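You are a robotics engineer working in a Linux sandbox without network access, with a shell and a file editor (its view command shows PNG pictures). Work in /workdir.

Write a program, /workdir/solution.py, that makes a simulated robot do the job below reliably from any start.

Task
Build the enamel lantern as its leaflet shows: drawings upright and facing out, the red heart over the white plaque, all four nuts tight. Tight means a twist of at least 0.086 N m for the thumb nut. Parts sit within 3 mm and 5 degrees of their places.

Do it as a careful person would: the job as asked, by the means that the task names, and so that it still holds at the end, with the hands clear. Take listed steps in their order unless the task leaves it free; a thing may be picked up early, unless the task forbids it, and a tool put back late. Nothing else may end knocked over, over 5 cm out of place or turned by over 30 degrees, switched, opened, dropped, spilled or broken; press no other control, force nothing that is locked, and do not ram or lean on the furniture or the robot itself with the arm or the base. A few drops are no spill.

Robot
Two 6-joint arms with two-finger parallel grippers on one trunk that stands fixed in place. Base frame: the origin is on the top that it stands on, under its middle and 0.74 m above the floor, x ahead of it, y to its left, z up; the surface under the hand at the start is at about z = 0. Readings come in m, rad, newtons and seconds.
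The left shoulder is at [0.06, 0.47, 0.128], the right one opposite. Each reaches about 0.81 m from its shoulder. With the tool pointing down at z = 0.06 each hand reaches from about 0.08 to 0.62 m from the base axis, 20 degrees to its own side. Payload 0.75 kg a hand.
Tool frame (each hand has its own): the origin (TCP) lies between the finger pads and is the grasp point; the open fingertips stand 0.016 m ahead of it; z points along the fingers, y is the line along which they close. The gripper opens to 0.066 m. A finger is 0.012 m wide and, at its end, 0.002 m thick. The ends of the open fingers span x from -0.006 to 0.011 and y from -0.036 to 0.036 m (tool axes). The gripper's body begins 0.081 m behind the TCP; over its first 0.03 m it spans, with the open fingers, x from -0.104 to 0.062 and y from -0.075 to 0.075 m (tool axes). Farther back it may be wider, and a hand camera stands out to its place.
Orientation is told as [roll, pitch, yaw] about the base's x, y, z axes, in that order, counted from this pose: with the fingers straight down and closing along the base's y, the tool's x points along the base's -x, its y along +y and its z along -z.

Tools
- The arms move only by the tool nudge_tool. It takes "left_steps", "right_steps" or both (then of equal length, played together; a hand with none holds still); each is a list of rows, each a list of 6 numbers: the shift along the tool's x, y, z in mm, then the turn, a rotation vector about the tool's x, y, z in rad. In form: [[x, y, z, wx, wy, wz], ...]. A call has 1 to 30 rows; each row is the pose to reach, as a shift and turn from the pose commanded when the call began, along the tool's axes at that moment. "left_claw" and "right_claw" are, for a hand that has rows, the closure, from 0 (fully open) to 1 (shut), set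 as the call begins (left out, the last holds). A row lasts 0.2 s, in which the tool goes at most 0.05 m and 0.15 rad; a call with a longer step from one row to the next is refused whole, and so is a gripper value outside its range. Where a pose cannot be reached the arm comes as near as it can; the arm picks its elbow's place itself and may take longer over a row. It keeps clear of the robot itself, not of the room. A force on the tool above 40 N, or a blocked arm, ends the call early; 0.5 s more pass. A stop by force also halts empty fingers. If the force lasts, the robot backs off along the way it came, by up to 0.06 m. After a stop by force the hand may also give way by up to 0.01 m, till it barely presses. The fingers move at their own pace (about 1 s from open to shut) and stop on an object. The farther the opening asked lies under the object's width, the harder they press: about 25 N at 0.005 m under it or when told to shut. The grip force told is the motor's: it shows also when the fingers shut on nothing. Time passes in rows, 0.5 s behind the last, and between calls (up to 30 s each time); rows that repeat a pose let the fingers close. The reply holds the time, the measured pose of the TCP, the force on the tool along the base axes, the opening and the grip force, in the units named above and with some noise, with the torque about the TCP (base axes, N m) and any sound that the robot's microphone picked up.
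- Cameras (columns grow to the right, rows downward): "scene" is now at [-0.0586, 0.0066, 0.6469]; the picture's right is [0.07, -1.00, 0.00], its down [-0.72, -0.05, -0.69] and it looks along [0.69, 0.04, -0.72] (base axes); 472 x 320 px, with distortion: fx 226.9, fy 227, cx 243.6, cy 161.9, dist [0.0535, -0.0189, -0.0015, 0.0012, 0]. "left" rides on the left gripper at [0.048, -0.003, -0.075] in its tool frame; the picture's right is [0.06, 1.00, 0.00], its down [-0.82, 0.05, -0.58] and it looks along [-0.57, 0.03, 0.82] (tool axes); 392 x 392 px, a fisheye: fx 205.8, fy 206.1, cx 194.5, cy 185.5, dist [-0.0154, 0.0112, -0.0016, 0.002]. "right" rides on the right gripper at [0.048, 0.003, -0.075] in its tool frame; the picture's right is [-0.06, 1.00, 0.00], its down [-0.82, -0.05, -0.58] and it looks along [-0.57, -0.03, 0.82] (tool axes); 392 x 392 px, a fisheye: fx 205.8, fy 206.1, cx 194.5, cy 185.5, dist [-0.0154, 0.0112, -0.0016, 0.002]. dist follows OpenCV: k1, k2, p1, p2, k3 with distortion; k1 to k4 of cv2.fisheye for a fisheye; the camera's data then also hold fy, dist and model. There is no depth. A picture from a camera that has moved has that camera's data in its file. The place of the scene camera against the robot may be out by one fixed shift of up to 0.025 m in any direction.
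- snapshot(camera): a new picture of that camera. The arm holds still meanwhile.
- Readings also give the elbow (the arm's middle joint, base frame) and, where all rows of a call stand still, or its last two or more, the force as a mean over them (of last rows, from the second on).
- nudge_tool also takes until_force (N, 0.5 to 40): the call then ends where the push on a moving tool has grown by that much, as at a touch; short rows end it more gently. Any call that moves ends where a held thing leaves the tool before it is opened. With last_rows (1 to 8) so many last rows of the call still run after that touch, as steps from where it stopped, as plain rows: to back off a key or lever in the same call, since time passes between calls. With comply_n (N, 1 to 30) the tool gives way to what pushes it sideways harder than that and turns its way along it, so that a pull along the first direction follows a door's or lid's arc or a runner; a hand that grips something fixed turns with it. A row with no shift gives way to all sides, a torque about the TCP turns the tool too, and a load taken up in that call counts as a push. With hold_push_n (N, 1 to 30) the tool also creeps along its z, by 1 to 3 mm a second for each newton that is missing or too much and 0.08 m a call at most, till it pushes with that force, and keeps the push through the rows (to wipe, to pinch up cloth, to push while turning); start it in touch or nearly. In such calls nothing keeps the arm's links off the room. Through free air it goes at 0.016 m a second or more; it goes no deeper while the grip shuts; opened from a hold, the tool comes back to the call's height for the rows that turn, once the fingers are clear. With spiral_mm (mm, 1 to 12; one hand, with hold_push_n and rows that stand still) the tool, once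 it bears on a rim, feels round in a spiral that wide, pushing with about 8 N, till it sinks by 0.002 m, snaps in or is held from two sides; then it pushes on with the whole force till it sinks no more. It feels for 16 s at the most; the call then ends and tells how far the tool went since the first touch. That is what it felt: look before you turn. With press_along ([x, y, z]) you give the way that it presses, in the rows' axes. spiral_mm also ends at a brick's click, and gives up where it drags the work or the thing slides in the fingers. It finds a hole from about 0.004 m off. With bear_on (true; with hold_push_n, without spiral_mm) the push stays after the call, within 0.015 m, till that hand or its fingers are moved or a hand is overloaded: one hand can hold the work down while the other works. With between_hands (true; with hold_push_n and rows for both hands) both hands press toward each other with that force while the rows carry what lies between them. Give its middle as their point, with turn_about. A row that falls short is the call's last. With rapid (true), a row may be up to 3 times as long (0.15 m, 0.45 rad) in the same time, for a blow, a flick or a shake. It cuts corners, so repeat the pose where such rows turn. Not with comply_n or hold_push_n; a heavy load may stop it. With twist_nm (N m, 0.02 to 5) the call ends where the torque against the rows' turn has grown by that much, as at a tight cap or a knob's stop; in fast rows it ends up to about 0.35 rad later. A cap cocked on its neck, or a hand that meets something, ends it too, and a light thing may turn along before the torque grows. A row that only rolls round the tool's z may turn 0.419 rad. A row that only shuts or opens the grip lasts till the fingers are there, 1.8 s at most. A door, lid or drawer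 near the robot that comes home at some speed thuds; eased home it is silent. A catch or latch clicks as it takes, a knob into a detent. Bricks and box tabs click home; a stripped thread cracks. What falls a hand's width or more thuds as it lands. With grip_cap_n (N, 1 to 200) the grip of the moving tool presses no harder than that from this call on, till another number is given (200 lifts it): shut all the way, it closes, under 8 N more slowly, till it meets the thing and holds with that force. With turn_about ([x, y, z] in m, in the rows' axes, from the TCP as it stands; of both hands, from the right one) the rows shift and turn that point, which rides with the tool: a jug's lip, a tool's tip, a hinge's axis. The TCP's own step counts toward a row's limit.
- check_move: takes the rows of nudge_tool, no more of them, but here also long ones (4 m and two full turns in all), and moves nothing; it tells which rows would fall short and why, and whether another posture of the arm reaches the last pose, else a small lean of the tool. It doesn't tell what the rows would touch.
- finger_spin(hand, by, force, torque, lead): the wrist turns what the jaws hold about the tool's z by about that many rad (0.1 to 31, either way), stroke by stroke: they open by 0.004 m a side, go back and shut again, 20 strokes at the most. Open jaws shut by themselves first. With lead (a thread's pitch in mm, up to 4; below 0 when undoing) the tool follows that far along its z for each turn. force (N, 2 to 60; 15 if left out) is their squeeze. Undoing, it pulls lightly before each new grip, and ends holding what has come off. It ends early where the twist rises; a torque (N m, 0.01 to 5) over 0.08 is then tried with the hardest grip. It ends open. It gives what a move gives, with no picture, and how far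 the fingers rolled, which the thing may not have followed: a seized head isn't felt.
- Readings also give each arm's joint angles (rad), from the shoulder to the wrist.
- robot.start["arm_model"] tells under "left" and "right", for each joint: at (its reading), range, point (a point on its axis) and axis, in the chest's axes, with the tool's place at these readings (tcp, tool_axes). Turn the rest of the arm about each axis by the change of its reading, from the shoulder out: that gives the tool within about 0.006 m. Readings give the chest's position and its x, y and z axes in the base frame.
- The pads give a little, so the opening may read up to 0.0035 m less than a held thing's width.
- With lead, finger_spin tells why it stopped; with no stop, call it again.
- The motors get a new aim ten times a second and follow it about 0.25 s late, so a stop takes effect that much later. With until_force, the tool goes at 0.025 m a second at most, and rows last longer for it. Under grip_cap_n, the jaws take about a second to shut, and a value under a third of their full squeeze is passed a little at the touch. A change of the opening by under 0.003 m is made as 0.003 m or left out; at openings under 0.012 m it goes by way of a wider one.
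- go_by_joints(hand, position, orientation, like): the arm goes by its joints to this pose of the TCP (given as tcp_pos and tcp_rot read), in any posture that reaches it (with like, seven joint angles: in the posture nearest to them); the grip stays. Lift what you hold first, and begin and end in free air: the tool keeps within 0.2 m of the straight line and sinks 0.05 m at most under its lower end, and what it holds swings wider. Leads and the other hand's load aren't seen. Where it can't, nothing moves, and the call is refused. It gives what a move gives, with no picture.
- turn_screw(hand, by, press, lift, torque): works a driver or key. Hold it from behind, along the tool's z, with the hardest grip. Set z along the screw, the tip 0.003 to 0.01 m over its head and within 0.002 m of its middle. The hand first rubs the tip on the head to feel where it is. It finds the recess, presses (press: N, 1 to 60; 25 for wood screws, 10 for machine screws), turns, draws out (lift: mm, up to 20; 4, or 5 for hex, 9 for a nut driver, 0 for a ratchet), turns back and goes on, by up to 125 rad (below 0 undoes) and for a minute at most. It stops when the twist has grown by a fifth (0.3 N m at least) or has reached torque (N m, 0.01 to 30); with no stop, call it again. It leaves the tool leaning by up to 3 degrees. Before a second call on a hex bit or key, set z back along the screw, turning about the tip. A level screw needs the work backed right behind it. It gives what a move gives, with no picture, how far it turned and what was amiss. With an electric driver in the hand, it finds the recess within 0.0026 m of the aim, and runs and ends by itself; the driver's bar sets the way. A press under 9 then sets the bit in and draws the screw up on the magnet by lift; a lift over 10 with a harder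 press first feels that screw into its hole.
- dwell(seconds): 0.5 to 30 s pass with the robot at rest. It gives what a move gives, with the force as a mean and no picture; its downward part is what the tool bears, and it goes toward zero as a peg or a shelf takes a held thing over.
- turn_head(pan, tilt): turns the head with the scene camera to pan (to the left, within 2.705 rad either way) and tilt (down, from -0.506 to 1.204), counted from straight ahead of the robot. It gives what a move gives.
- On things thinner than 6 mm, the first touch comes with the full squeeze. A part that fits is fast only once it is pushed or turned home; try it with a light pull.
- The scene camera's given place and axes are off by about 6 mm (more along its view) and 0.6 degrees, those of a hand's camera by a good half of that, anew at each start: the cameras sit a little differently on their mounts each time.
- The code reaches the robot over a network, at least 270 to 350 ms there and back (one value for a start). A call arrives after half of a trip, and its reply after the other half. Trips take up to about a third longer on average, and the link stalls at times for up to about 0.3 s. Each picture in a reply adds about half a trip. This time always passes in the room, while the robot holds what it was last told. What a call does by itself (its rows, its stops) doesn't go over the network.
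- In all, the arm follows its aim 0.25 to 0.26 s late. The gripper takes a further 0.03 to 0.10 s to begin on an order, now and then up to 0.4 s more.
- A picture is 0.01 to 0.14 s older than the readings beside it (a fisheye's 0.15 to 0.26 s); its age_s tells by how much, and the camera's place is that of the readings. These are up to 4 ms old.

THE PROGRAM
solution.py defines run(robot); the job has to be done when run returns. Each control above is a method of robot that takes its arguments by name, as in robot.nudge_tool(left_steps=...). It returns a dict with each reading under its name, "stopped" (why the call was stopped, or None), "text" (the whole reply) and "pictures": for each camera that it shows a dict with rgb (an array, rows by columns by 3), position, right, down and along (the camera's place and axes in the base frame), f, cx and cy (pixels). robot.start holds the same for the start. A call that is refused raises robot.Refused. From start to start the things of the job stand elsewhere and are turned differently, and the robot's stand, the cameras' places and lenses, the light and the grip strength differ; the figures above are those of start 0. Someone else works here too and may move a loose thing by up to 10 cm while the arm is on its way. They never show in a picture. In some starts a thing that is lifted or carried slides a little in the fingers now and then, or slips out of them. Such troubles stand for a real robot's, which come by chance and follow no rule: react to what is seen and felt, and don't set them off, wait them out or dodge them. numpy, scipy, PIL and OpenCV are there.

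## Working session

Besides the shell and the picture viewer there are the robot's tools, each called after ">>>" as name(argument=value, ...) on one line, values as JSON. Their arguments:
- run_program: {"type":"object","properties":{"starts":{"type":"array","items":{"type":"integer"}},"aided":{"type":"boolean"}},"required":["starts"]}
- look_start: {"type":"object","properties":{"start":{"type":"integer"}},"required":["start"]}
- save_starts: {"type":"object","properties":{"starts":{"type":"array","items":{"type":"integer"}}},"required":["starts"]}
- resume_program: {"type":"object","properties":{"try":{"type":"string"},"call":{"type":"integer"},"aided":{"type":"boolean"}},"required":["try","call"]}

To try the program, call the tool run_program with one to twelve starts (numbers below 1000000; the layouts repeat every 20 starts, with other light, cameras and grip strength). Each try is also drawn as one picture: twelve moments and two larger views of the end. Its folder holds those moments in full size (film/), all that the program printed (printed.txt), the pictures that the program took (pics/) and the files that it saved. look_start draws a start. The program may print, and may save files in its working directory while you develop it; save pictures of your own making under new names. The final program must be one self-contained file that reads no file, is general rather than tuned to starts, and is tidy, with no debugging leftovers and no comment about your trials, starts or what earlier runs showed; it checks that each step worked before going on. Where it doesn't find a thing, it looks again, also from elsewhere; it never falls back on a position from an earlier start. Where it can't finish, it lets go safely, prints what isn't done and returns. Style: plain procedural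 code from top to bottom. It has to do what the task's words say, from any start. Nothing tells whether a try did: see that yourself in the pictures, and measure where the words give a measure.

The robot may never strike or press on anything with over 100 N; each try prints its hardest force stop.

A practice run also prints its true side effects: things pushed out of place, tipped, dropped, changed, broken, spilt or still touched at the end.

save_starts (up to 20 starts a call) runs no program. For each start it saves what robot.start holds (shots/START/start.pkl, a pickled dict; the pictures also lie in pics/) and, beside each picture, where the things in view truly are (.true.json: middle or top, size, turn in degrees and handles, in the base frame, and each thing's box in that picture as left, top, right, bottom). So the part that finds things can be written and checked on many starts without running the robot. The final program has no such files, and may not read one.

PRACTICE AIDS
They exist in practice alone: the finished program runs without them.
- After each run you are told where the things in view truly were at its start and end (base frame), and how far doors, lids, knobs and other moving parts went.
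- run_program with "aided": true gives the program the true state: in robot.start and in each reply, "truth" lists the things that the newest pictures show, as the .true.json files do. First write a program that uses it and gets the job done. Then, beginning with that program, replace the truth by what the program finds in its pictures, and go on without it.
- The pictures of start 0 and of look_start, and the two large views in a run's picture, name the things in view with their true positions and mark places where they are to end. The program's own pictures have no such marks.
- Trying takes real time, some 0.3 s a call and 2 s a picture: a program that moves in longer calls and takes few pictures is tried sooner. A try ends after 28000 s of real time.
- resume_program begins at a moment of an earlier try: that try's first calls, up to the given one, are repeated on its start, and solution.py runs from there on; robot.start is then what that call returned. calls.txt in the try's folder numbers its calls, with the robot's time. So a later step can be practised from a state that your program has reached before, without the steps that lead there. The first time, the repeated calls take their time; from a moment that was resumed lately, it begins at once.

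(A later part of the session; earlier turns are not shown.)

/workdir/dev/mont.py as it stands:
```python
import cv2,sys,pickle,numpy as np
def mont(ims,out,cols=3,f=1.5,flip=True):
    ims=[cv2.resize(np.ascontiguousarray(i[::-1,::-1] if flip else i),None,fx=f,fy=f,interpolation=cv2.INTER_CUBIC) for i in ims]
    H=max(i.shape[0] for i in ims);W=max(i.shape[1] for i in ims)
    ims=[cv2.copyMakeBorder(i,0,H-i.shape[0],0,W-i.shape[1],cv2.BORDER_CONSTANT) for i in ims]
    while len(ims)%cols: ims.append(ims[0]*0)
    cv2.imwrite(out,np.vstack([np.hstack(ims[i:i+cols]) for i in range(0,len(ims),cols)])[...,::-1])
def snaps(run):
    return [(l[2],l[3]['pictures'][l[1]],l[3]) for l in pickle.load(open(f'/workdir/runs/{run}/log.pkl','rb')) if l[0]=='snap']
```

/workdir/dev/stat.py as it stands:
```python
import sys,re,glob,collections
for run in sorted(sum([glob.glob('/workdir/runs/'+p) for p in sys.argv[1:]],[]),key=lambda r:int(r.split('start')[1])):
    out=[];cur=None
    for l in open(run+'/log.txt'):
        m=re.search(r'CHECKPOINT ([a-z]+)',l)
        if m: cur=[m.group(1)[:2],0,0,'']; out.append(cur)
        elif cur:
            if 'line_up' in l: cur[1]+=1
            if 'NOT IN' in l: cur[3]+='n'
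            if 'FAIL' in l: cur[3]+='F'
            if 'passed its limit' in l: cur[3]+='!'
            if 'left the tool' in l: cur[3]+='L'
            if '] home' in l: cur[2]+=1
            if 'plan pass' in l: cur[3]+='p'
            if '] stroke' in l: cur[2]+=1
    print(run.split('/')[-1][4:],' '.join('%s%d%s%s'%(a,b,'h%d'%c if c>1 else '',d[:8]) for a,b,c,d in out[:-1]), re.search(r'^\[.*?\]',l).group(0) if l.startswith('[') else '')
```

```bash
cd /workdir/dev; python stat.py '038_*'; grep -n -A200 "CHECKPOINT yellow" ../runs/038_start23/log.txt | cut -c1-230 | head -120
```

```text
start21 cu6 li4 po2 po6 po3 po2 ye8h6F re5 bl4 gr5n fr7 nu4h9p nu6h9pn nu3h9 nu4h9 do4 [982 2372s]
start22 cu3 li5 po4 po5 po6 po6 ye8 re4 bl2 gr5 fr5 nu10h9nn nu5h9p nu2h9 nu5h9 do4F [932 2199s]
start23 cu3 li4 po2 po3 po5 po5 ye0LFFFFFFF [308 771s]
start25 cu5 li8 po5 po6 po4 po4 ye3 re15nn bl3 gr4 fr5 nu11h9 nu3h9F nu6h9 nu10h9n do5 [996 2358s]
start26 cu5p li5 po3h2 po6 po6 po7 ye9 re3 bl3 gr5 fr0LFFFFFFF [524 1263s]
start28 cu19nnnnFFF li3 po6 po3 po6 po7 ye5 re4 bl3 gr4 fr5 nu3h9 nu3h9p nu5h9 nu8h9 do4 [1007 2392s]
start29 cu4 li3 po3 po6 po2 po7 ye5 re2 bl5 gr9n fr4 nu15h11n nu3h9F nu9h9nn nu4h9 do7 [997 2362s]
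start31 cu3 li4 po5 po6 po3 po6 ye6 re8h2n bl5 gr4 fr4 nu4h9p nu3h9p nu2h9 nu2h9 do2 [943 2311s]
start32 cu5 li5 po6 po5 po3 po8 ye8 re5 bl6 gr3 fr3 nu6h9 nu4h9p nu3h11 nu3h9 do6 [919 2253s]
start34 cu2 li4 po4 po6 po3 po8 ye3 re6 bl5 gr6 fr2 nu4h9p nu6h9 nu3h9 nu6h9 do4 [891 2136s]
start38 cu4 li4 po5h2 po3 po5 po2 ye7n re3 bl5 gr6 fr6 nu17h9nnn nu5h9 nu5h9 nu4h9 do5 [972 2312s]
start40 cu4 li6 po2 po3 po2 po3 ye8 re4 bl5 gr5h2 fr3 nu8h9p nu2h9 nu4h9 nu4h9 do5 [955 2286s]
261:[204 480s] CHECKPOINT yellow6
262-[204 480s] wall 970
263-[204 480s] plan yellow right [ 345.6 -143.    71.7  346.  -283.6 1585.3]
264-[205 485s] travel l 19 at [307.1 467.6 261.8] miss [-2.5 -2.5  1.7] dq [ -8.8 -16.5   8.8  23.6  -5.7 -13. ] F [4.1 0.  2.3] op 29.4
265-[207 491s] travel r 18 at [ 331.4 -139.6  116.2] miss [ 1.1  1.2 -1.3] dq [ 1.2  6.6 -4.5 -4.  -1.6  8.6] F [1.7 0.3 0.1] op 66.0
266-[208 491s] pic right yellow=0.73
267-[210 500s] travel r 23 at [ 320.  -144.5  119. ] miss [-0.7 -0.4  1.9] dq [-2.7 -4.6  0.7  7.8  4.6 -7. ] F [-0.7 -0.4 -1.1] op 66.0
268-[211 500s] pic right yellow=0.53
269-[212 503s] glide r 6 at [ 343.8 -143.9  102.8] miss [-0.7 -0.6 -1.2] dq [-2.7  3.1 -0.4  5.9  6.7 -5.6] F [ 0.4  0.8 -1.8] op 24.5
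270-[213 506s] glide r 10 at [ 346.3 -140.4   73.6] miss [1.7 2.9 1.8] dq [ 1.7  3.  -9.5  2.4 -1.2 -0. ] F [2.6 1.7 1. ] op 24.5
271-[214 510s] settle r 11 at [ 343.4 -143.4   70.6] miss [-1.2 -0.1 -1.2] dq [ 1.2 -0.1  5.2  3.1 -4.3 -5.2] F [ 0.7  0.  -1.7] op 24.5
272-[215 514s] settle r 11 at [ 343.  -143.6   72.4] miss [-1.5 -0.4  0.6] dq [ 1.4 -3.2  2.1 -0.7  4.  -1. ] F [-1.4 -0.7  0. ] op 24.5
273-[216 517s] settle r 11 at [ 344.2 -142.7   72.3] miss [-0.4  0.6  0.5] dq [ 1.9 -1.  -0.1 -0.6 -0.7  2.3] F [ 1.9  2.  -0.5] op 24.5
274-[218 524s] glide r 12 at [ 343.9 -145.6  113.9] miss [-1.5 -2.3 -3.6] dq [-1.5  1.6  9.  -0.5 -0.3 -0.3] F [-1.6 -0.8 -1.9] op 0.4
275-[219 527s] !! nudge_tool stopped in row 5 (right hand): the held thing left the tool; the commanded pose is now the measured one []
276-[219 527s] FAIL the yellow is no longer in the right hand
277-[221 531s] glide l 2 at [304.2 464.6 273.4] miss [-0.9 -3.7 -2.2] dq [-3.9 -0.2  8.7 23.7 -2.  -3.5] F [ 1.  -1.2  0.2] op 39.4
278-[223 535s] glide r 2 at [ 339.2 -119.9  195.9] miss [ 1.7 -0.8 -0.9] dq [-0.6 -0.5  3.1 -7.7 -7.1  9.1] F [-1.1 -1.  -1.3] op 10.0
279-[225 541s] travel r 15 at [ 308.7 -470.   260. ] miss [-1.3 -0.1 -0.2] dq [-10.3 -10.1   8.4  12.6  -7.9  -9.3] F [4.9 0.8 3.5] op 10.0
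280-[226 541s] plan yellow right [ 294.7 -125.2   71.7  293.6 -339.2 1596.4]
281-[226 541s] pic scene lantern=0.75 frame=0.91 dome=0.74 red=0.90 blue=0.77 green=0.88 yellow=0.62 nut1=0.95 nut2=0.92 nut3=0.90 nut4=0.89
282-[228 550s] travel r 20 at [ 281.4 -120.4  119. ] miss [2.  2.6 2.7] dq [  3.5   3.9 -12.9 -11.1   4.6  12.5] F [1.1 1.6 0.8] op 66.0
283-[229 550s] FAIL the yellow is not where it was
284-[229 550s] pic right yellow=0.25
285-[231 555s] glide l 2 at [305.3 461.5 290.1] miss [ 0.5 -3.7  0.7] dq [-1.6 -0.3 -0.8 20.7 -2.  -1.9] F [ 1.3 -1.  -1.3] op 49.4
286-[233 559s] glide r 2 at [ 280.8 -121.9  138.2] miss [-0.5 -1.4 -1.8] dq [-0.6  0.5  5.2  0.5  0.1  2. ] F [-1.4 -1.9 -2.1] op 66.0
287-[234 564s] travel r 20 at [ 308.  -470.1  259.4] miss [-2.1 -0.2 -0.9] dq [-17.6 -14.1  13.8  21.  -11.5 -18.3] F [4.2 0.7 2.3] op 66.0
288-[235 564s] plan yellow right [ 294.7 -124.8   71.7  296.  -337.5 1602.9]
289-[235 564s] pic scene lantern=0.76 frame=0.92 dome=0.75 red=0.91 blue=0.77 green=0.89 yellow=0.62 nut1=0.95 nut2=0.93 nut3=0.89 nut4=0.90
290-[237 573s] travel r 20 at [ 280.5 -120.1  116.6] miss [1.  2.5 0.1] dq [-0.6  5.6 -8.3  2.5 -1.9 -2.9] F [ 1.3  2.7 -0.1] op 66.0
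291-[238 573s] FAIL the yellow is not where it was
292-[238 573s] pic right yellow=0.25
293-[240 577s] glide l 2 at [304.9 458.7 307.7] miss [-0.2 -3.1  0.9] dq [-5.  -0.2 -1.2 22.3  1.9 -4.5] F [ 1.4 -0.7  0.2] op 59.4
294-[242 581s] glide r 2 at [ 279.7 -123.3  139.4] miss [-0.6 -2.8 -0.6] dq [-1.  -6.9 11.6 -2.1 -3.  -1.9] F [ 0.7  0.3 -0.6] op 66.0
295-[243 586s] travel r 20 at [ 306.3 -470.1  259.7] miss [-3.9 -0.2 -0.6] dq [-17.7 -13.   11.8  21.4  -0.2 -11.6] F [4.3 1.  1.5] op 66.0
296-[244 586s] plan yellow right [ 294.5 -124.4   71.7  294.8 -339.  1605.8]
297-[244 586s] pic scene lantern=0.76 frame=0.92 dome=0.77 red=0.91 blue=0.78 green=0.89 yellow=0.62 nut1=0.95 nut2=0.94 nut3=0.89 nut4=0.90
298-[246 595s] travel r 20 at [ 279.7 -120.6  119.5] miss [0.4 1.6 3. ] dq [ 0.9 -2.6 -6.6  0.2  1.9  2.1] F [2.  1.3 0.5] op 66.0
299-[247 595s] pic right yellow=0.46
300-[249 603s] travel r 24 at [ 287.1 -140.7  113.6] miss [-0.9 -0.9 -0.3] dq [ 0.4 -3.9  6.3  0.7 -3.4  0.7] F [0.5 0.4 0.1] op 66.0
301-[250 603s] pic right yellow=0.19
302-[251 606s] glide r 6 at [ 311.  -138.2  102.7] miss [-0.8 -0.1 -0.7] dq [ 0.2 -0.1  2.7  4.  -1.  -1.8] F [0.5 0.  0.5] op 23.6
303-[252 610s] glide r 10 at [ 311.2 -137.7   71.8] miss [-0.6  0.4  0.3] dq [-0.1  1.7 -4.8  2.3  9.2 -1.8] F [-1.5 -0.5  1. ] op 23.6
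304-[254 616s] glide r 12 at [ 311.9 -138.9  114.2] miss [ 0.2 -0.9 -2.5] dq [-1.8  1.7  7.   2.3 -8.5 -2.8] F [-0.4 -0.5 -2. ] op 0.0
305-[256 623s] travel r 17 at [294.8 -43.6 184.3] miss [ 2.4 -0.1  1.3] dq [ -1.2   6.6 -17.5  -6.9   9.3   6.1] F [-2.  -3.3 -0.3] op 0.0
306-[258 631s] travel l 19 at [253.9  82.8 152.8] miss [ 0.1 -0.1 -0.6] dq [  3.    1.1  -0.4 -13.8  -3.   -3.1] F [ 0.7 -1.2 -0.7] op 66.0
307-[259 631s] pic left lantern=0.66 yellow=0.01
308-[260 631s] FAIL the yellow is no longer in the right hand
309-[260 631s] pic right lantern=0.61 yellow=0.12
310-[262 640s] travel l 18 at [307.9 469.1 263.3] miss [-2.  -1.3  3.3] dq [-10.4 -15.4   2.4  19.4  -2.   -6.6] F [ 0.4  0.1 -3.3] op 66.0
311-[264 643s] glide r 2 at [296.4 -43.2 199.4] miss [0.1 0.4 0.1] dq [ 0.  -0.4 -0.   0.7 -2.1 -1.9] F [-5.7 -7.1 -3.6] op 10.0
312-[266 653s] travel r 25 at [ 306.5 -470.6  255.7] miss [-3.9 -0.5 -4.4] dq [-18.9 -15.1  26.4  21.5 -14.2 -20.3] F [4.2 0.4 2.9] op 10.0
313-[267 653s] plan yellow right [ 368.1 -135.    71.7  310.1 -324.8 1622.6]
314-[267 653s] pic scene lantern=0.77 frame=0.91 dome=0.74 red=0.90 blue=0.78 green=0.90 yellow=0.56 nut1=0.94 nut2=0.93 nut3=0.89 nut4=0.90
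315-[268 661s] travel r 17 at [ 351.  -134.7  116.5] miss [-1.9 -1.6 -0.2] dq [-1.6 -9.6 14.4  6.2 -8.8 -6.8] F [0.1 1.  0. ] op 66.0
316-[269 661s] pic right yellow=0.37
317-[271 669s] travel r 23 at [ 346.  -137.2  113.2] miss [-0.2 -0.4 -2.9] dq [ 2.1  4.4  2.9 -6.2 -3.6 11.2] F [ 1.   0.5 -1.6] op 66.0
318-[272 669s] pic right yellow=0.03
319-[273 672s] glide r 5 at [ 368.6 -135.7  105.7] miss [-1.6 -0.3  2. ] dq [-1.1 -4.8  0.3  6.5  8.6 -4.3] F [-0.5 -1.4 -0.9] op 23.8
320-[274 676s] glide r 11 at [ 371.3 -134.2   72.5] miss [1.1 1.3 0.9] dq [ 0.1  2.4 -6.2  1.1  1.3 -3.6] F [ 0.8 -0.1  0.4] op 23.8
321-[275 680s] settle r 11 at [ 370.3 -133.8   70.7] miss [-0.   1.7 -0.8] dq [ 2.9  3.2 -0.9  1.7 -5.8 -1. ] F [3.4 2.7 0.9] op 23.8
322-[276 683s] settle r 11 at [ 369.6 -135.5   71. ] miss [-0.6 -0.1 -0.6] dq [ 0.3  2.  -1.4  0.   4.5 -2.3] F [ 2.2  1.8 -0.4] op 23.8
323-[278 690s] glide r 12 at [ 368.9 -135.8  113.8] miss [-0.5 -0.1 -2.2] dq [ 0.2  4.4  0.7  1.1  0.7 -7.5] F [ 1.1  2.4 -0.8] op 0.0
324-[280 697s] travel r 15 at [296.  -44.2 184. ] miss [ 2.3 -0.7  1.9] dq [ -1.4   7.3 -20.4  -7.3  14.2   9.6] F [-5.8 -8.3 -2.9] op 0.0
325-[282 704s] travel l 18 at [254.9  83.6 154.7] miss [0.1 0.6 1.3] dq [ 0.  -3.6 -1.  -9.6  3.1 16.9] F [-0.2 -1.1  0. ] op 66.0
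326-[283 704s] pic left lantern=0.67 yellow=0.01
327-[284 704s] FAIL the yellow is no longer in the right hand
328-[284 704s] pic right lantern=0.62 yellow=0.14
329-[286 713s] travel l 18 at [308.3 467.  262.5] miss [-1.6 -3.2  2.6] dq [ -7.3 -14.1   4.2  25.1  -4.6 -19.2] F [-1.   0.1 -3.8] op 66.0
330-[288 717s] glide r 2 at [299.2 -43.9 202.3] miss [ 1.  -0.2  5.1] dq [  0.6   1.8 -22.8  -5.4  13.6  10.7] F [-0.2 -0.6  1. ] op 10.0
331-[290 727s] travel r 25 at [ 304.1 -471.3  254. ] miss [-6.2 -1.3 -6.1] dq [-19.  -24.7  40.   17.6 -20.8 -21.2] F [4.  0.4 2.8] op 10.0
332-[291 727s] plan yellow right [ 295.9 -124.3   71.7  297.  -337.  1608.1]
333-[291 727s] pic scene lantern=0.77 frame=0.82 dome=0.76 red=0.91 blue=0.77 green=0.89 yellow=0.63 nut1=0.94 nut2=0.93 nut3=0.90 nut4=0.90
334-[293 736s] travel r 20 at [ 279.4 -126.5  115.9] miss [-1.2 -4.2 -0.5] dq [ -0.9 -16.6  25.8  -4.6 -15.8   1.2] F [0.6 0.8 0.1] op 66.0
335-[294 736s] FAIL the yellow is not where it was
336-[294 736s] pic right yellow=0.26
337-[296 740s] glide l 2 at [309.6 464.9 281.3] miss [ 0.6 -2.9  0.3] dq [ -8.5   1.1  -0.6  25.8  -1.  -11.7] F [-0.1 -1.  -1.1] op 66.0
338-[298 744s] glide r 2 at [ 278.1 -126.6  138.7] miss [-1.2 -0.1 -1.3] dq [2.1 2.2 1.1 1.1 2.2 0.3] F [0.7 1.2 0.5] op 66.0
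339-[299 749s] travel r 20 at [ 308.6 -469.8  258.6] miss [-1.5  0.1 -1.7] dq [-16.3  -5.    9.1  21.3  -4.5 -17. ] F [4.5 0.5 2.1] op 66.0
340-[300 749s] plan yellow right [ 296.  -124.9   71.7  297.8 -336.1 1607.6]
341-[300 749s] pic scene lantern=0.77 frame=0.82 dome=0.74 red=0.91 blue=0.78 green=0.89 yellow=0.65 nut1=0.95 nut2=0.93 nut3=0.90 nut4=0.90
342-[302 758s] travel r 20 at [ 281.6 -120.8  117.1] miss [0.8 2.  0.6] dq [ 0.3  4.6 -8.5  0.3  1.8 -0.2] F [1.  3.  0.7] op 66.0
343-[303 758s] FAIL the yellow is not where it was
344-[303 758s] pic right yellow=0.25
345-[305 762s] glide l 2 at [308.3 462.8 296.1] miss [-0.9 -2.4 -1. ] dq [-6.2 -2.9  7.1 19.9 -2.  -2.4] F [ 0.9 -0.1 -2.3] op 66.0
346-[307 766s] glide r 2 at [ 280.1 -122.3  137.9] miss [-1.2 -1.1 -2.1] dq [ 0.7  0.1  6.4  1.8 -0.9 -1.4] F [-0.4  0.8 -0.4] op 66.0
347-[308 771s] travel r 20 at [ 306.7 -469.7  257.9] miss [-3.4  0.2 -2.3] dq [-14.4 -13.9  18.5  19.4  -8.9 -12.9] F [4.3 1.2 1.9] op 66.0
348-[308 771s] CHECKPOINT end
349-[308 771s] cpu 57.126278266 wall 1303.834408044815
```

```bash
cd /workdir/dev; grep -A200 "CHECKPOINT frame" ../runs/038_start26/log.txt | cut -c1-230 | head -70
```

```text
[452 1090s] CHECKPOINT frame10
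[452 1090s] wall 2491
[452 1090s] plan frame right [ 250.6 -229.5   26.1    0.     0.  1538.3]
[453 1094s] travel r 11 at [ 251.1 -228.3   75.1] miss [0.7 1.  3.7] dq [  0.1 -10.8  -2.    0.4   0.7  -1.2] F [-0.1  0.2  1.1] op 65.9
[454 1094s] pic right frame=0.62
[455 1097s] glide r 5 at [ 251.7 -229.8   46.1] miss [ 0.7 -0.2 -2.1] dq [-1.7  6.9  0.1 -0.8 -4.3 -3.4] F [0.  0.  0.8] op 41.0
[456 1097s] pic right frame=0.60
[457 1100s] glide r 6 at [ 252.4 -227.7   26.1] miss [ 1.4  1.9 -0.2] dq [ 0.4  5.7 -7.  -0.5 -0.8  4.9] F [ 1.5  1.3 -1.6] op 41.0
[458 1104s] settle r 11 at [ 249.5 -231.9   25.3] miss [-1.4 -2.3 -0.9] dq [ 1.4 -1.4  6.2 -5.1  1.9  6.1] F [-1.2 -1.6 -0.4] op 41.0
[459 1108s] settle r 11 at [ 249.5 -230.4   25.5] miss [-1.5 -0.7 -0.7] dq [ 0.7 -0.7  4.1  3.1 -0.3 -4.1] F [-0.3 -1.3 -1.2] op 41.0
[460 1111s] settle r 11 at [ 249.9 -230.2   26.4] miss [-1.  -0.6  0.1] dq [ 1.3 -2.9  3.3  0.2  0.7  2.4] F [-2.  -1.1 -1.4] op 41.0
[462 1117s] glide r 12 at [ 250.8 -229.2   73.1] miss [0.6 0.7 1.5] dq [-0.3 -3.8 -1.4  0.4 -0.9 -0. ] F [-0.4 -0.5 -0.1] op 25.0
[463 1117s] pic right frame=0.67
[464 1121s] !! nudge_tool stopped in row 7 (right hand): the held thing left the tool; the commanded pose is now the measured one []
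[464 1121s] FAIL the frame is no longer in the right hand
[466 1125s] glide l 2 at [308.5 463.8 275.6] miss [ 0.5 -4.2 -1.9] dq [ -4.5  -3.3  10.2  26.6 -12.4 -13.9] F [1.4 0.1 0.8] op 65.9
[468 1129s] glide r 2 at [ 273.9 -149.8  154.5] miss [-0.4 -0.8 -2. ] dq [-0.1  7.8 -3.4 -0.1 10.   0.9] F [-1.8 -2.6 -1.9] op 9.9
[469 1133s] travel r 18 at [ 309.  -471.   259.3] miss [-1.2 -0.9 -0.6] dq [-14.6   0.8   1.8  13.1   5.  -16.1] F [4.1 0.3 1. ] op 9.9
[470 1133s] plan frame right [ 251.8 -201.9   26.     0.     0.  1534.5]
[470 1133s] pic scene lantern=0.65 frame=0.44 dome=0.73 nut1=0.91 nut2=0.90 nut3=0.87 nut4=0.82
[472 1141s] travel r 18 at [ 251.6 -203.    71.5] miss [-0.1 -1.1  0.6] dq [-0.8 -1.3 -0.4 -1.7  6.1  1.7] F [-1.  -2.8 -1.4] op 65.9
[473 1141s] FAIL the frame is not where it was
[473 1141s] pic right frame=0.16
[475 1145s] glide l 2 at [306.5 460.4 291.3] miss [-1.5 -3.5  0. ] dq [-5.9 -5.4  5.9 24.9 -0.5 -1.8] F [ 1.6 -1.2 -0.5] op 65.9
[477 1150s] glide r 6 at [ 253.9 -201.5  139.4] miss [ 1.6  0.8 -0.7] dq [-2.   2.4 -0.5 -0.6 -7.1 -1. ] F [ 0.   0.5 -0.2] op 65.9
[478 1155s] travel r 17 at [ 309.5 -470.5  258.9] miss [-0.6 -0.4 -1. ] dq [-14.8   3.9   0.7  16.    5.3 -17. ] F [ 0.4  0.4 -2.4] op 65.9
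[479 1155s] plan frame right [ 251.4 -201.9   26.     0.     0.  1537.5]
[479 1155s] pic scene lantern=0.65 frame=0.45 dome=0.73 nut1=0.91 nut2=0.89 nut3=0.87 nut4=0.83
[481 1162s] travel r 18 at [ 251.4 -202.    70.1] miss [ 0.  -0.1 -0.8] dq [-0.   4.7 -2.5 -0.2  3.4 -4.4] F [-2.  -0.8 -1.2] op 65.9
[482 1162s] FAIL the frame is not where it was
[482 1162s] pic right frame=0.15
[484 1166s] glide l 2 at [307.1 461.8 306.8] miss [ 0.4  1.2 -0.9] dq [-10.5  -0.7   4.2   6.7  -4.6  -3.3] F [0.3 1.  0.6] op 65.9
[486 1171s] glide r 6 at [ 252.8 -200.6  141.3] miss [0.9 1.2 1.3] dq [-0.1  0.9 -5.7 -0.2  0.9  0.8] F [ 0.6  0.4 -0.2] op 65.9
[487 1176s] travel r 17 at [ 308.7 -469.7  258.5] miss [-1.4  0.4 -1.4] dq [-12.2  -1.5   6.5  16.7   0.8  -8.5] F [-0.2  0.1 -3.1] op 65.9
[488 1176s] pic scene lantern=0.65 frame=0.17 dome=0.74 nut1=0.92 nut2=0.90 nut3=0.86 nut4=0.82
[489 1176s] plan frame right [ 254.4 -202.2   26.     0.     0.  1541.3]
[489 1176s] pic scene lantern=0.65 frame=0.43 dome=0.73 nut1=0.91 nut2=0.91 nut3=0.87 nut4=0.82
[491 1185s] travel r 18 at [ 254.7 -204.4   69.4] miss [ 0.3 -2.2 -1.5] dq [-5.6 -0.1  6.3  1.4 -3.  -2. ] F [ 1.   1.8 -0.6] op 65.9
[492 1185s] FAIL the frame is not where it was
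[492 1185s] pic right frame=0.17
[494 1190s] glide l 2 at [307.2 463.9 322.1] miss [ 0.2  1.9 -0.9] dq [-10.   -0.2   3.5   2.5  -2.6  -4.5] F [ 1.1  0.6 -1. ] op 65.9
[496 1194s] glide r 6 at [ 254.9 -203.8  141.8] miss [0.2 0.5 1.7] dq [-0.4 -6.9  1.5  1.1 -5.1  3. ] F [0.8 0.  1.2] op 65.9
[497 1199s] travel r 17 at [ 308.2 -469.2  257.9] miss [-2.   0.9 -2. ] dq [ -9.8   1.8   5.8  16.3   6.2 -10. ] F [-1.   0.6 -3.7] op 65.9
[498 1199s] plan frame right [ 252.2 -202.1   26.     0.     0.  1540.5]
[498 1199s] pic scene lantern=0.65 frame=0.44 dome=0.74 nut1=0.90 nut2=0.91 nut3=0.86 nut4=0.81
[500 1207s] travel r 18 at [ 251.3 -201.1   70.3] miss [-0.8  0.9 -0.6] dq [ 3.   2.1 -0.1  1.5 -1.7  3.7] F [1.  0.8 0.3] op 65.9
[501 1207s] FAIL the frame is not where it was
[501 1207s] pic right frame=0.15
[503 1211s] glide l 2 at [307.4 466.  339.3] miss [0.6 2.  0.8] dq [-10.3  -0.7  -2.1   2.1  -2.3   1.2] F [ 2.  -0.8  1.7] op 65.9
[505 1215s] glide r 6 at [ 250.4 -201.8  140.5] miss [-0.7 -0.8  0.5] dq [ 1.  -0.8 -0.8 -1.5  6.4  6.5] F [-0.3  0.  -1.5] op 65.9
[506 1220s] travel r 18 at [ 309.  -470.2  258.9] miss [-1.2 -0.1 -1. ] dq [-12.6   0.7   3.1  14.6   3.9 -11.1] F [-0.2 -0.1 -2.5] op 65.9
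[507 1220s] plan frame right [ 254.2 -202.1   26.     0.     0.  1540.8]
[507 1220s] pic scene lantern=0.65 frame=0.43 dome=0.74 nut1=0.91 nut2=0.90 nut3=0.87 nut4=0.82
[509 1228s] travel r 18 at [ 252.8 -200.3   69.4] miss [-1.4  1.7 -1.6] dq [ 7.   6.2 -1.7 -0.8 -1.7  4.2] F [ 0.2  1.8 -0.7] op 65.9
[510 1228s] FAIL the frame is not where it was
[510 1228s] pic right frame=0.16
[512 1232s] glide l 2 at [307.  468.4 355.2] miss [0.1 2.4 0. ] dq [-11.8   0.2  -0.    1.9   0.   -1. ] F [ 2.9 -0.7  0.8] op 65.9
[514 1237s] glide r 6 at [ 252.6 -201.8  141.3] miss [-0.4 -1.4  1.3] dq [-1.6 -5.9  2.2 -0.3  3.4  3.5] F [-1.8 -0.7 -1.1] op 65.9
[515 1242s] travel r 17 at [ 309.6 -471.8  259.6] miss [-0.6 -1.6 -0.3] dq [-19.2   4.3  -2.2  15.2   7.7 -17.5] F [-0.3  1.3 -3.3] op 65.9
[516 1242s] plan frame right [ 251.7 -201.8   26.     0.     0.  1535.6]
[516 1242s] pic scene lantern=0.65 frame=0.45 dome=0.74 nut1=0.90 nut2=0.89 nut3=0.88 nut4=0.83
[518 1250s] travel r 18 at [ 252.  -202.1   71. ] miss [ 0.3 -0.3  0. ] dq [-1.7  0.8 -1.2  0.3  2.2 -0.2] F [-0.6 -0.3 -1.1] op 65.9
[519 1250s] FAIL the frame is not where it was
[519 1250s] pic right frame=0.15
[521 1254s] glide l 2 at [305.3 472.3 371. ] miss [-0.5  3.7 -0.4] dq [-13.    0.9   0.3  -3.9   3.6  -2.1] F [ 0.6  0.1 -1. ] op 65.9
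[523 1258s] glide r 6 at [ 253.1 -201.2  140.7] miss [0.7 0.6 0.6] dq [ 0.1  0.2 -2.6 -0.9 -0.8  0.2] F [-1.1  0.5  0.4] op 65.9
[524 1263s] travel r 17 at [ 308.8 -470.9  257.5] miss [-1.4 -0.8 -2.4] dq [-16.9   1.1   7.6  16.3   1.2 -16.2] F [ 0.  -0.5 -3.3] op 65.9
[524 1263s] CHECKPOINT end
[524 1263s] cpu 119.160912867 wall 2673.21116065979
```

```bash
cd /workdir/dev; cat ov.py; ls ../runs/038_start26/ ../runs/038_start26/pics | head -60; cat slips.py
```

```text
"""usage: ov.py run call,call,.. [f] [crop u0,v0,u1,v1] [raw]"""
import sys,glob,pickle,os; sys.path.insert(0,'/workdir/dev')
import numpy as np,cv2, lantern as L, dbg
from mont import mont
np.set_printoptions(precision=2,suppress=True,linewidth=200)
def load(run,n):
    fs=sorted(glob.glob(f'/workdir/runs/{run}/ov/*.pkl'),key=lambda f:int(os.path.basename(f)[:-4])); ns=[int(os.path.basename(f)[:-4]) for f in fs]
    d=pickle.load(open(fs[ns.index(n)],'rb'))
    L.STATE.clear(); L.STATE.update(d['S']); L.FRAMES.clear(); L.FRAMES.update(d['F']); L.ARMS.clear(); L.ARMS.update(d['A'])
    L.SEATS.update(d.get('E',{}))
    for k,f in L.FRAMES.items():
        if f['solids']: f['solids']=L.RACKED[k] if k in L.RACKED and not f['parent'] else L.SHAPES[L.kind(k)]
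    pic=d['pic']; pic['rgb']=cv2.imdecode(pic['png'],1)
    pic['image']=cv2.GaussianBlur(pic['rgb'].astype(np.float32),(0,0),0.6)
    pic['blind']=np.zeros(pic['rgb'].shape[:2],bool) if d['cam']=='scene' else L.blind_spots(pic,d['cam'])
    return pic,d
def calls(run): return sorted(int(os.path.basename(f)[:-4]) for f in glob.glob(f'/workdir/runs/{run}/ov/*.pkl'))
if __name__=='__main__':
    f=float(sys.argv[3]) if len(sys.argv)>3 else 2; ims=[]
    for item in sys.argv[2].split(','):
        run,n=(item.split(':') if ':' in item else (sys.argv[1],item))
        pic,d=load(run,int(n)); im=dbg.overlay(pic,[] if 'raw' in sys.argv else d['names'],f)
        if d['cam']!='scene': im=np.ascontiguousarray(im[::-1,::-1])
        if len(sys.argv)>4 and ',' in sys.argv[4]: a=(np.array(eval(sys.argv[4]))*f).astype(int); im=np.ascontiguousarray(im[a[1]:a[3],a[0]:a[2]])
        cv2.putText(im,str(n),(5,20),0,.7,(255,255,0),2); ims.append(im)
    mont(ims,'/workdir/tmp/a.png',cols=min(len(ims),max(1,1700//ims[0].shape[1])),f=1,flip=False)
../runs/038_start26/:
calls.txt
ck_blue8.pkl
ck_cup0.pkl
ck_end.pkl
ck_frame10.pkl
ck_green9.pkl
ck_light1.pkl
ck_post2.pkl
ck_post3.pkl
ck_post4.pkl
ck_post5.pkl
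ck_red7.pkl
ck_yellow6.pkl
film
film.png
log.txt
ov
pics
printed.txt
solution.py

../runs/038_start26/pics:
000_left.json
000_left.png
000_right.json
000_right.png
000_scene.json
000_scene.png
003_left.json
003_left.png
006_left.json
006_left.png
010_right.json
010_right.png
013_right.json
013_right.png
014_scene.json
014_scene.png
018_left.json
018_left.png
021_left.json
021_left.png
025_left.json
025_left.png
031_right.json
031_right.png
033_right.json
033_right.png
037_right.json
037_right.png
044_right.json
044_right.png
046_right.json
046_right.png
062_right.json
062_right.png
068_left.json
068_left.png
071_left.json
import sys,glob,pickle,os; sys.path.insert(0,'/workdir/dev')
import numpy as np
np.set_printoptions(precision=1,suppress=True,linewidth=200)
for run in sys.argv[1:]:
    run=os.path.basename(run); last={}; n=0
    for f in sorted(glob.glob(f'/workdir/runs/{run}/ov/*.pkl'),key=lambda f:int(os.path.basename(f)[:-4])):
        d=pickle.load(open(f,'rb'))
        for h,a in d['A'].items():
            if a['held']:
                e=d['S']['mean'][d['F'][h+' grip']['slot']]*1000; k=(h,a['held'],d['F'][a['held']]['local'].tobytes()); p=last.get(k,np.zeros(6)); last[k]=e; n+=1
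                if np.abs(e-p)[:3].max()>1.8 or np.abs(e-p)[3:].max()>45: print(run,d['n'],h,a['held'],p,'->',e)
    print(run,'lifts',len(last),'pics',n)
```

```bash
cd /workdir/dev; python ov.py 038_start26 470,473,038_start23:226,038_start23:229,038_start23:247,038_start23:269 1.5
```

```text
(no output)
```

View /workdir/tmp/a.png

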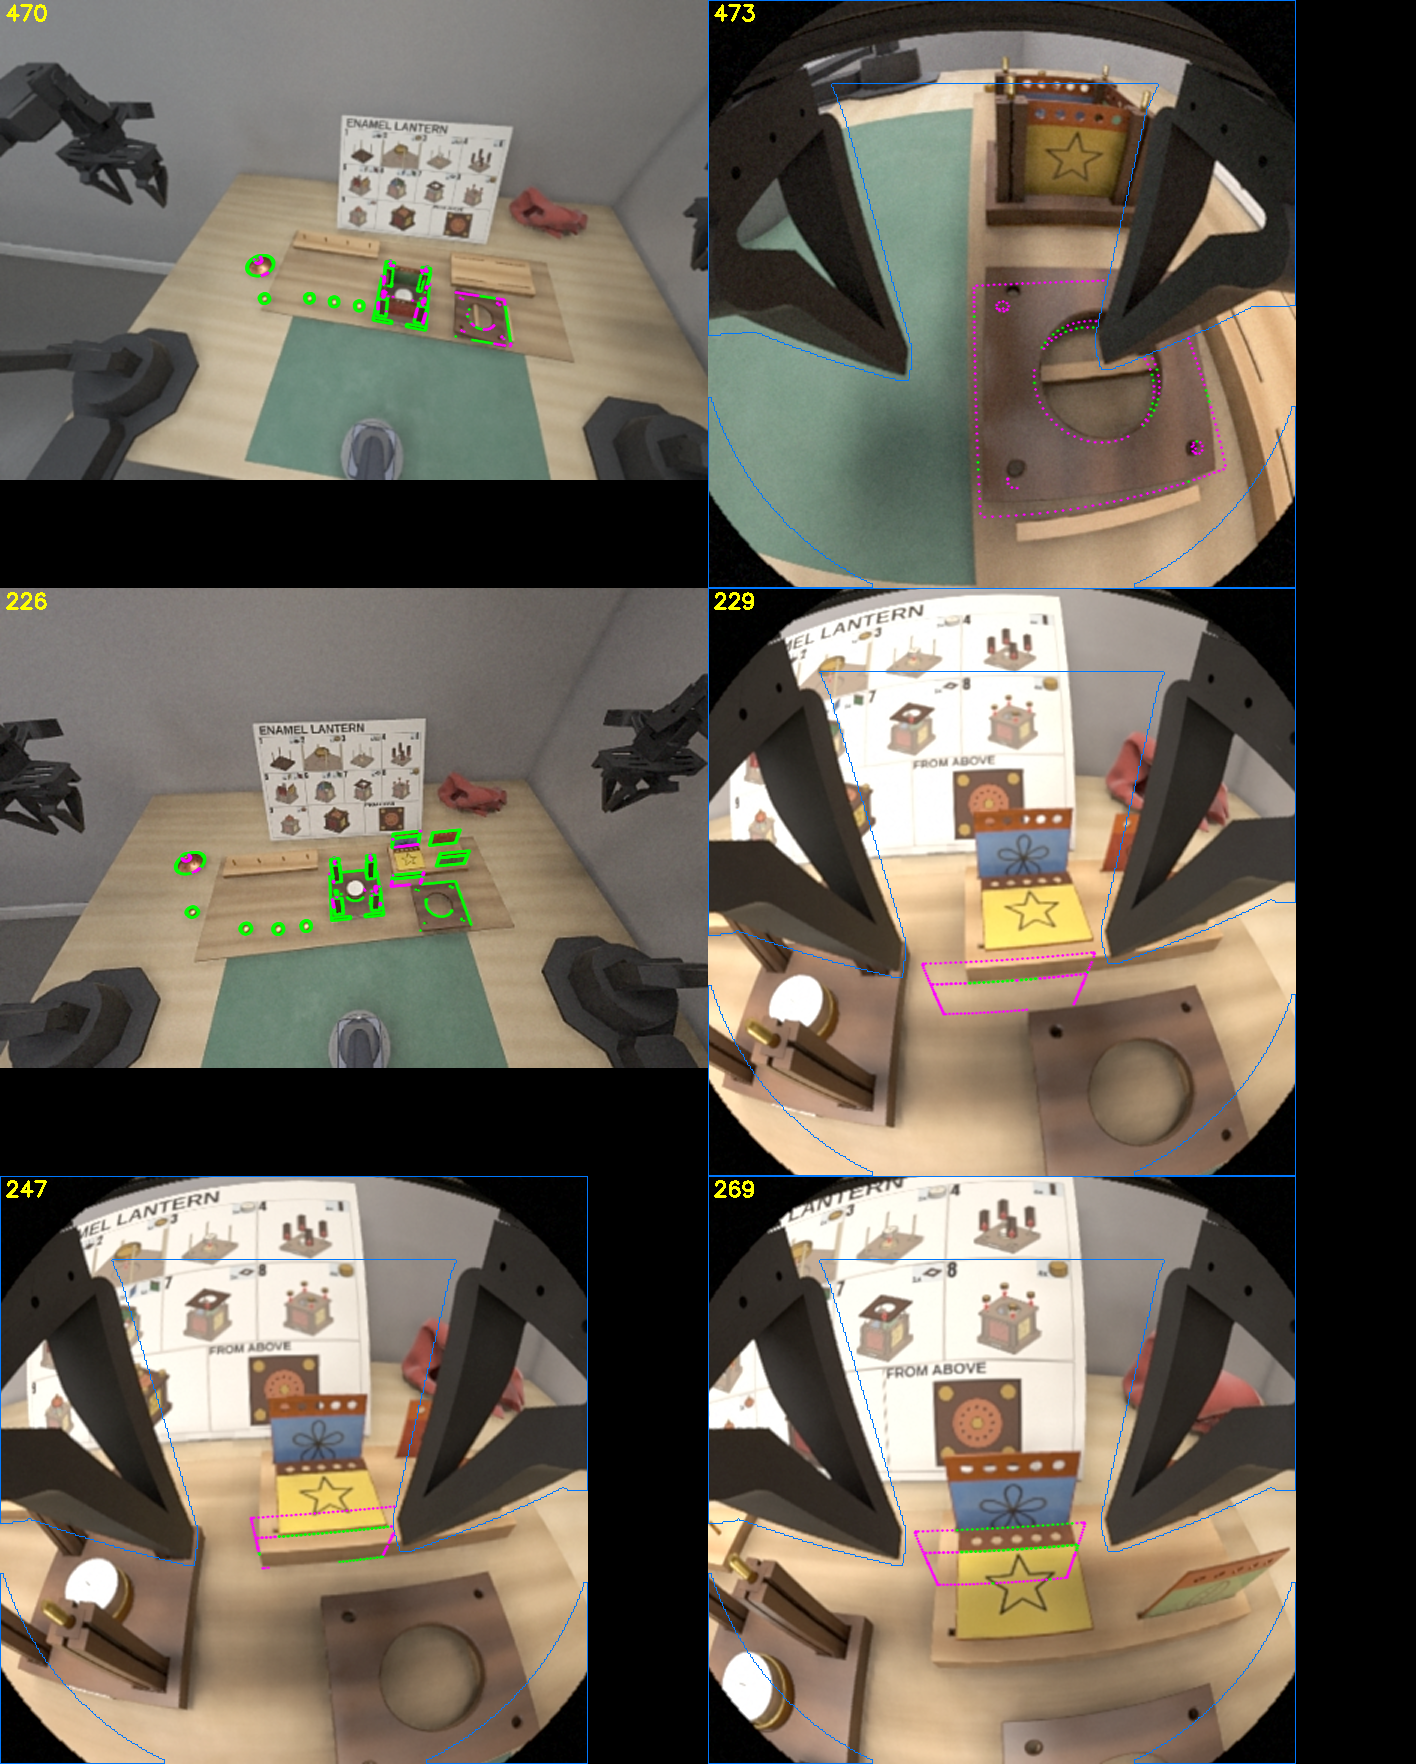

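```bash
cd /workdir/runs; for f in 0{2,3}*/log.txt; do if grep -q "left the tool" $f; then echo "== $f"; grep -B4 "left the tool" $f | cut -c1-170; fi; done 2>/dev/null | head -150; ls -d 0{2,3}*/ | wc -l
```

```text
== 022_start9/log.txt
[318 744s] pic right blue=0.73
[320 752s] travel r 24 at [ 297.7 -137.1  105.3] miss [1.5 0.3 2. ] dq [-1.  -3.4 -2.  -2.9 -2.5  3.3] F [-1.   0.9 -1.4] op 17.5
[321 755s] glide r 8 at [ 295.8 -138.8   81.6] miss [-0.5 -1.7 -0. ] dq [-1.7 -3.2  3.5 -2.   2.8 -3.8] F [-0.4 -0.2 -1.2] op 17.5
[322 759s] settle r 11 at [ 297.3 -137.7   81.5] miss [ 1.  -0.5 -0. ] dq [-2.4  0.4 -0.5 -0.6 -0.5  1.1] F [ 0.  -0.8 -0.7] op 17.5
[324 764s] !! nudge_tool stopped in row 11 (right hand): the held thing left the tool; the commanded pose is now the measured one []
== 023_start9/log.txt
[413 969s] glide r 7 at [  88.7 -178.3   33.3] miss [ 1.4 -1.7  1.6] dq [-7.3 -7.5  2.7  3.9  6.  -7.4] F [-0.7  1.5 -2.4] op 41.0
[414 972s] settle r 11 at [  87.8 -177.3   30.9] miss [ 0.5 -0.7 -0.8] dq [ -2.6   0.8   2.6   1.2  -2.4 -11. ] F [-0.6  2.2 -1.8] op 41.0
[416 978s] glide r 12 at [  87.7 -175.9   78.5] miss [0.1 1.2 2.5] dq [-0.2 -4.6 -4.2  0.5  2.8 -1.4] F [ 0.9 -0.2 -0.9] op 24.7
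[417 978s] pic right frame=0.64
[418 982s] !! nudge_tool stopped in row 6 (right hand): the held thing left the tool; the commanded pose is now the measured one []
== 026_start4/log.txt
[94 217s] glide l 5 at [230.3 133.8  55.3] miss [-1.4  0.6 -0.2] dq [ 1.1 -1.8  3.5  3.2  0.3  1.6] F [-0.6  1.4 -1.2] op 53.6
[95 217s] pic left light=0.89
[96 221s] glide l 7 at [232.5 131.1  32.5] miss [ 1.2 -1.2 -0.2] dq [-1.2  3.8 -5.1 -0.5 -0.6  4.1] F [ 0.5 -3.2 -0.4] op 53.6
[97 224s] settle l 11 at [230.8 131.2  33.6] miss [-0.5 -1.1  0.9] dq [ 0.9  0.4 -4.3  3.5  3.9  5.7] F [ 1.9 -3.  -1. ] op 53.6
[99 230s] !! nudge_tool stopped in row 10 (left hand): the held thing left the tool; the commanded pose is now the measured one []
== 029_start8/log.txt
[249 533s] turned 308.0
[253 542s] pic left 
[253 542s] shut TRUE [('lante', [0.233, -0.041, 0.057], [0.006, 0.109], -90.0, 0), ('thumb', [0.193, 0.0, 0.11], [0.102, 0.119], -136.0, 0)] tool [196.7   0.4 125.5] q6 2
[253 542s] op 19.599999999999998 4.3
[254 545s] !! nudge_tool stopped in row 10 (left hand): the held thing left the tool; the commanded pose is now the measured one []
== 032_start1/log.txt
[545 1185s] glide r 1 at [255.6 -34.  148.5] miss [ 0.8  1.2 -0.3] dq [ 0.3  0.9 -0.6 -1.9 -6.4  0.5] F [1.7 5.5 0.6] op 24.4
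[545 1185s] FAIL the frame would not enter its seat
[547 1189s] glide l 1 at [301.1 456.7 303.5] miss [-0.2 -3.3  1. ] dq [-1.  -0.  -1.4 18.5  2.1  3.4] F [ 1.  -0.2 -0.2] op 65.5
[548 1190s] glide r 1 at [255.7 -33.9 153.4] miss [0.1 0.2 0.1] dq [-0.   0.8 -1.6  0.   0.8 -0.1] F [ 1.2  3.9 -0.5] op 24.4
[549 1195s] !! nudge_tool stopped in row 17 (right hand): the held thing left the tool; the commanded pose is now the measured one [('heard', 'thud')]
== 033_start1/log.txt
[503 1144s] glide r 5 at [ 234.8 -222.3   45.9] miss [-0.6 -1.5 -2.5] dq [-4.5  6.5  2.5  6.   0.2 -7.7] F [ 0.  -0.7 -1.4] op 41.1
[504 1144s] pic right frame=0.62
[505 1147s] glide r 6 at [ 237.1 -220.5   25.9] miss [ 1.7  0.3 -0.5] dq [-3.2  5.6 -5.2 -1.6  1.5 -0.9] F [ 2.   1.6 -0.9] op 41.1
[506 1151s] settle r 11 at [ 235.  -221.    26.4] miss [-0.4 -0.1 -0. ] dq [ 0.6 -1.3  1.9  0.5 -1.3 -0.6] F [ 0.1  0.  -1. ] op 41.1
[508 1156s] !! nudge_tool stopped in row 8 (right hand): the held thing left the tool; the commanded pose is now the measured one []
== 033_start10/log.txt
[803 1852s] travel r 20 at [ 309.8 -469.2  258.1] miss [-0.3  0.8 -2.1] dq [-12.   10.7  -2.6  19.3  10.   -5.2] F [-0.8  0.7 -2.9] op 66.0
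[804 1852s] pic scene base=0.28 dome=0.78 nut2=0.88
[806 1860s] travel l 21 at [199.2 120.  198.6] miss [-0.8 -0.  -1.5] dq [ 2.3  5.2 -1.3 -0.5  4.8 -0. ] F [ -1.2   0.8 -10. ] op 18.3
[807 1860s] pic left base=0.08
[808 1865s] !! nudge_tool stopped in row 15 (left hand): the held thing left the tool; the commanded pose is now the measured one []
== 033_start12/log.txt
[1017 2264s] screw_down l 1 at [204.1  50.8 120.4] miss [-0.1 -0.   0. ] dq [ 0.2 -0.5  0.8  0.1 -0.9 -7.8] F [-0.7  2.7  0.3] op 18.7
[1020 2270s] centre [ 1.1 -0.  -0.3  1.8 -2.5  0. ] nut [-0.1  0.3  5.4] 0.1682321024760654
[1020 2270s] true base[ 2.9  0.4 -1.1]([0.237, 0.004, 0.057], [0.006, 0.109], -98.0, 0) nut3[-78.2  12.    5.3]([0.283, 0.039, 0.11], [0.102, 0.118], 52.0, 0)
[1020 2270s] pic left frame=0.07 nut3=0.17 nut4=0.16
[1022 2275s] !! nudge_tool stopped in row 4 (left hand): the held thing left the tool; the commanded pose is now the measured one []
[1022 2275s] stroke 9 39.4412643549944 stopped in row 4 (left hand): the held thing left the tool; the commanded pose is now the measured one [0.08, 0.0, -0.05]
== 033_start2/log.txt
[479 1112s] settle r 11 at [287.6 -73.5 120.9] miss [-0.1  0.5  0.4] dq [ 1.6  1.4 -3.5 -1.7  2.6  0.2] F [1.7 2.6 0.7] op 35.9
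[480 1112s] centre [ 0.1 -0.5 -0.4  1.3  1.2  0. ] nut [-0.2  0.   6.2] 0.0681915305413358
[480 1112s] true base[ 0.9  9.1 -1. ]([0.246, -0.042, 0.057], [0.006, 0.109], -95.0, 0) nut4[ 3.6 13.   6.2]([0.284, -0.087, 0.11], [0.102, 0.118], -130.0, 0)
[480 1112s] pic right base=0.40 frame=0.02 nut4=0.07
[482 1117s] !! nudge_tool stopped in row 3 (right hand): the held thing left the tool; the commanded pose is now the measured one []
[482 1117s] stroke 7 38.65425086191141 stopped in row 3 (right hand): the held thing left the tool; the commanded pose is now the measured one [0.07, 0.01, -0.06]
== 033_start4/log.txt
[357 820s] pic right green=0.52
[358 824s] glide r 6 at [ 273.5 -277.4  103.1] miss [-0.2  0.8 -0.5] dq [ 3.3 -1.1  2.7 -2.  -6.   0.4] F [2.2 1.7 0. ] op 24.1
[359 827s] glide r 10 at [ 273.  -279.5   70.8] miss [-0.7 -1.4 -0.9] dq [-2.1 -0.8  5.1  1.5 -2.1 -5.9] F [-0.1  0.2 -0.8] op 24.1
[360 831s] settle r 11 at [ 273.9 -279.    71.1] miss [ 0.2 -0.9 -0.7] dq [-1.5  1.8  1.  -1.4  0.2 -0.3] F [-0.5 -1.6 -1. ] op 24.1
[362 836s] !! nudge_tool stopped in row 14 (right hand): the held thing left the tool; the commanded pose is now the measured one []
== 033_start5/log.txt
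[824 1994s] travel l 15 at [309.2 472.4 258. ] miss [-1.   2.4 -2.2] dq [-22.9   4.7   2.8  17.4   5.  -22.3] F [ 5.7 -1.6 -5.9] op 18.0
[825 1999s] travel r 16 at [ 350.5 -150.2  199.7] miss [ 0.5 -0.3 -0.4] dq [-3.9 -2.3  4.2  6.1 -5.5 -1.4] F [-4.8 -5.2 -3.5] op 65.5
[826 1999s] pic right base=0.08
[827 2004s] travel r 15 at [ 314.1 -471.9  260.8] miss [ 3.8 -1.8  0.5] dq [-19.6  14.4 -15.   15.5   1.9 -18.5] F [4.2 1.  3. ] op 65.5
[828 2006s] !! nudge_tool stopped in row 6 (left hand): the held thing left the tool; the commanded pose is now the measured one []
== 035_start11/log.txt
[838 1969s] glide l 2 at [341.8  17.2 135.5] miss [-0.3 -0.3 -4.2] dq [ 2.1  2.1 10.2 -3.3 -9.7  2.4] F [ 0.1 -1.7 -1.8] op 16.5
[839 1969s] pic right lantern=0.64
[840 1969s] line_up nut 2 [ 0.6 -0.2 -6.7 -9.1 -3.4 -0.3] sd [ 0.2  1.   1.3 34.1 11.9 11.6]
[840 1969s] pic left lantern=0.55 nut2=0.74
[841 1972s] !! nudge_tool stopped in row 3 (left hand): the held thing left the tool; the commanded pose is now the measured one [('heard', 'thud')]
== 035_start17/log.txt
[52 132s] glide l 6 at [355.   78.2  50.1] miss [1.4 0.  1.7] dq [ -3.1   2.8 -10.9   2.3  11.6  -1.9] F [-2.9  3.1 -0.2] op 58.9
[53 132s] pic left cup=0.55
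[54 136s] glide l 8 at [355.3  75.7  24.6] miss [ 1.  -2.1 -1.6] dq [  0.9  10.7 -13.4   0.2   4.3   5.8] F [ 2.7 -3.8  1.6] op 58.9
[55 140s] settle l 11 at [353.1  77.2  26.3] miss [-1.2 -0.7  0.1] dq [ 1.8 -2.   3.1  2.8 -3.   9.9] F [-0.8  0.2  0. ] op 58.9
[57 146s] !! nudge_tool stopped in row 10 (left hand): the held thing left the tool; the commanded pose is now the measured one []
== 035_start8/log.txt
[713 1546s] glide r 1 at [196.  -28.7 163.4] miss [-0.3  0.1  0.3] dq [ 0.6  0.1 -1.2  0.1  1.1  0.4] F [1.9 5.8 0.9] op 24.8
[713 1546s] FAIL the frame would not enter its seat
[716 1556s] travel l 22 at [307.3 467.4 260.7] miss [-2.2 -2.3  0.6] dq [-13.4 -16.1  12.3  27.4  -8.9 -13. ] F [3.8 0.6 1.9] op 65.5
[717 1558s] glide r 1 at [195.5 -29.3 168.5] miss [-0.3 -0.4 -0.2] dq [-0.5  0.3  0.6  2.1  1.8 -2.4] F [1.3 4.7 0.9] op 24.8
[718 1563s] !! nudge_tool stopped in row 19 (right hand): the held thing left the tool; the commanded pose is now the measured one [('heard', 'thud')]
== 037_start4/log.txt
[357 820s] pic right green=0.47
[358 824s] glide r 6 at [ 274.1 -277.1  103.3] miss [ 0.3  0.9 -0.4] dq [ -0.   -4.7   4.6   1.2 -11.7   1.7] F [2.1 2.3 0.5] op 24.1
[359 827s] glide r 10 at [ 272.6 -279.8   70.6] miss [-1.3 -1.9 -1.2] dq [ 0.4  3.9  2.5 -0.9  6.2  4.3] F [-1.6 -2.3 -1.6] op 24.1
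[360 831s] settle r 11 at [ 273.6 -277.9   70.6] miss [-0.3  0.  -1.1] dq [-0.1  2.6  1.   1.2 -2.1 -5.5] F [-0.7 -0.6 -1.7] op 24.1
[362 837s] !! nudge_tool stopped in row 14 (right hand): the held thing left the tool; the commanded pose is now the measured one []
== 038_start23/log.txt
[214 510s] settle r 11 at [ 343.4 -143.4   70.6] miss [-1.2 -0.1 -1.2] dq [ 1.2 -0.1  5.2  3.1 -4.3 -5.2] F [ 0.7  0.  -1.7] op 24.5
[215 514s] settle r 11 at [ 343.  -143.6   72.4] miss [-1.5 -0.4  0.6] dq [ 1.4 -3.2  2.1 -0.7  4.  -1. ] F [-1.4 -0.7  0. ] op 24.5
[216 517s] settle r 11 at [ 344.2 -142.7   72.3] miss [-0.4  0.6  0.5] dq [ 1.9 -1.  -0.1 -0.6 -0.7  2.3] F [ 1.9  2.  -0.5] op 24.5
[218 524s] glide r 12 at [ 343.9 -145.6  113.9] miss [-1.5 -2.3 -3.6] dq [-1.5  1.6  9.  -0.5 -0.3 -0.3] F [-1.6 -0.8 -1.9] op 0.4
[219 527s] !! nudge_tool stopped in row 5 (right hand): the held thing left the tool; the commanded pose is now the measured one []
== 038_start26/log.txt
[459 1108s] settle r 11 at [ 249.5 -230.4   25.5] miss [-1.5 -0.7 -0.7] dq [ 0.7 -0.7  4.1  3.1 -0.3 -4.1] F [-0.3 -1.3 -1.2] op 41.0
[460 1111s] settle r 11 at [ 249.9 -230.2   26.4] miss [-1.  -0.6  0.1] dq [ 1.3 -2.9  3.3  0.2  0.7  2.4] F [-2.  -1.1 -1.4] op 41.0
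[462 1117s] glide r 12 at [ 250.8 -229.2   73.1] miss [0.6 0.7 1.5] dq [-0.3 -3.8 -1.4  0.4 -0.9 -0. ] F [-0.4 -0.5 -0.1] op 25.0
[463 1117s] pic right frame=0.67
[464 1121s] !! nudge_tool stopped in row 7 (right hand): the held thing left the tool; the commanded pose is now the measured one []
65
```

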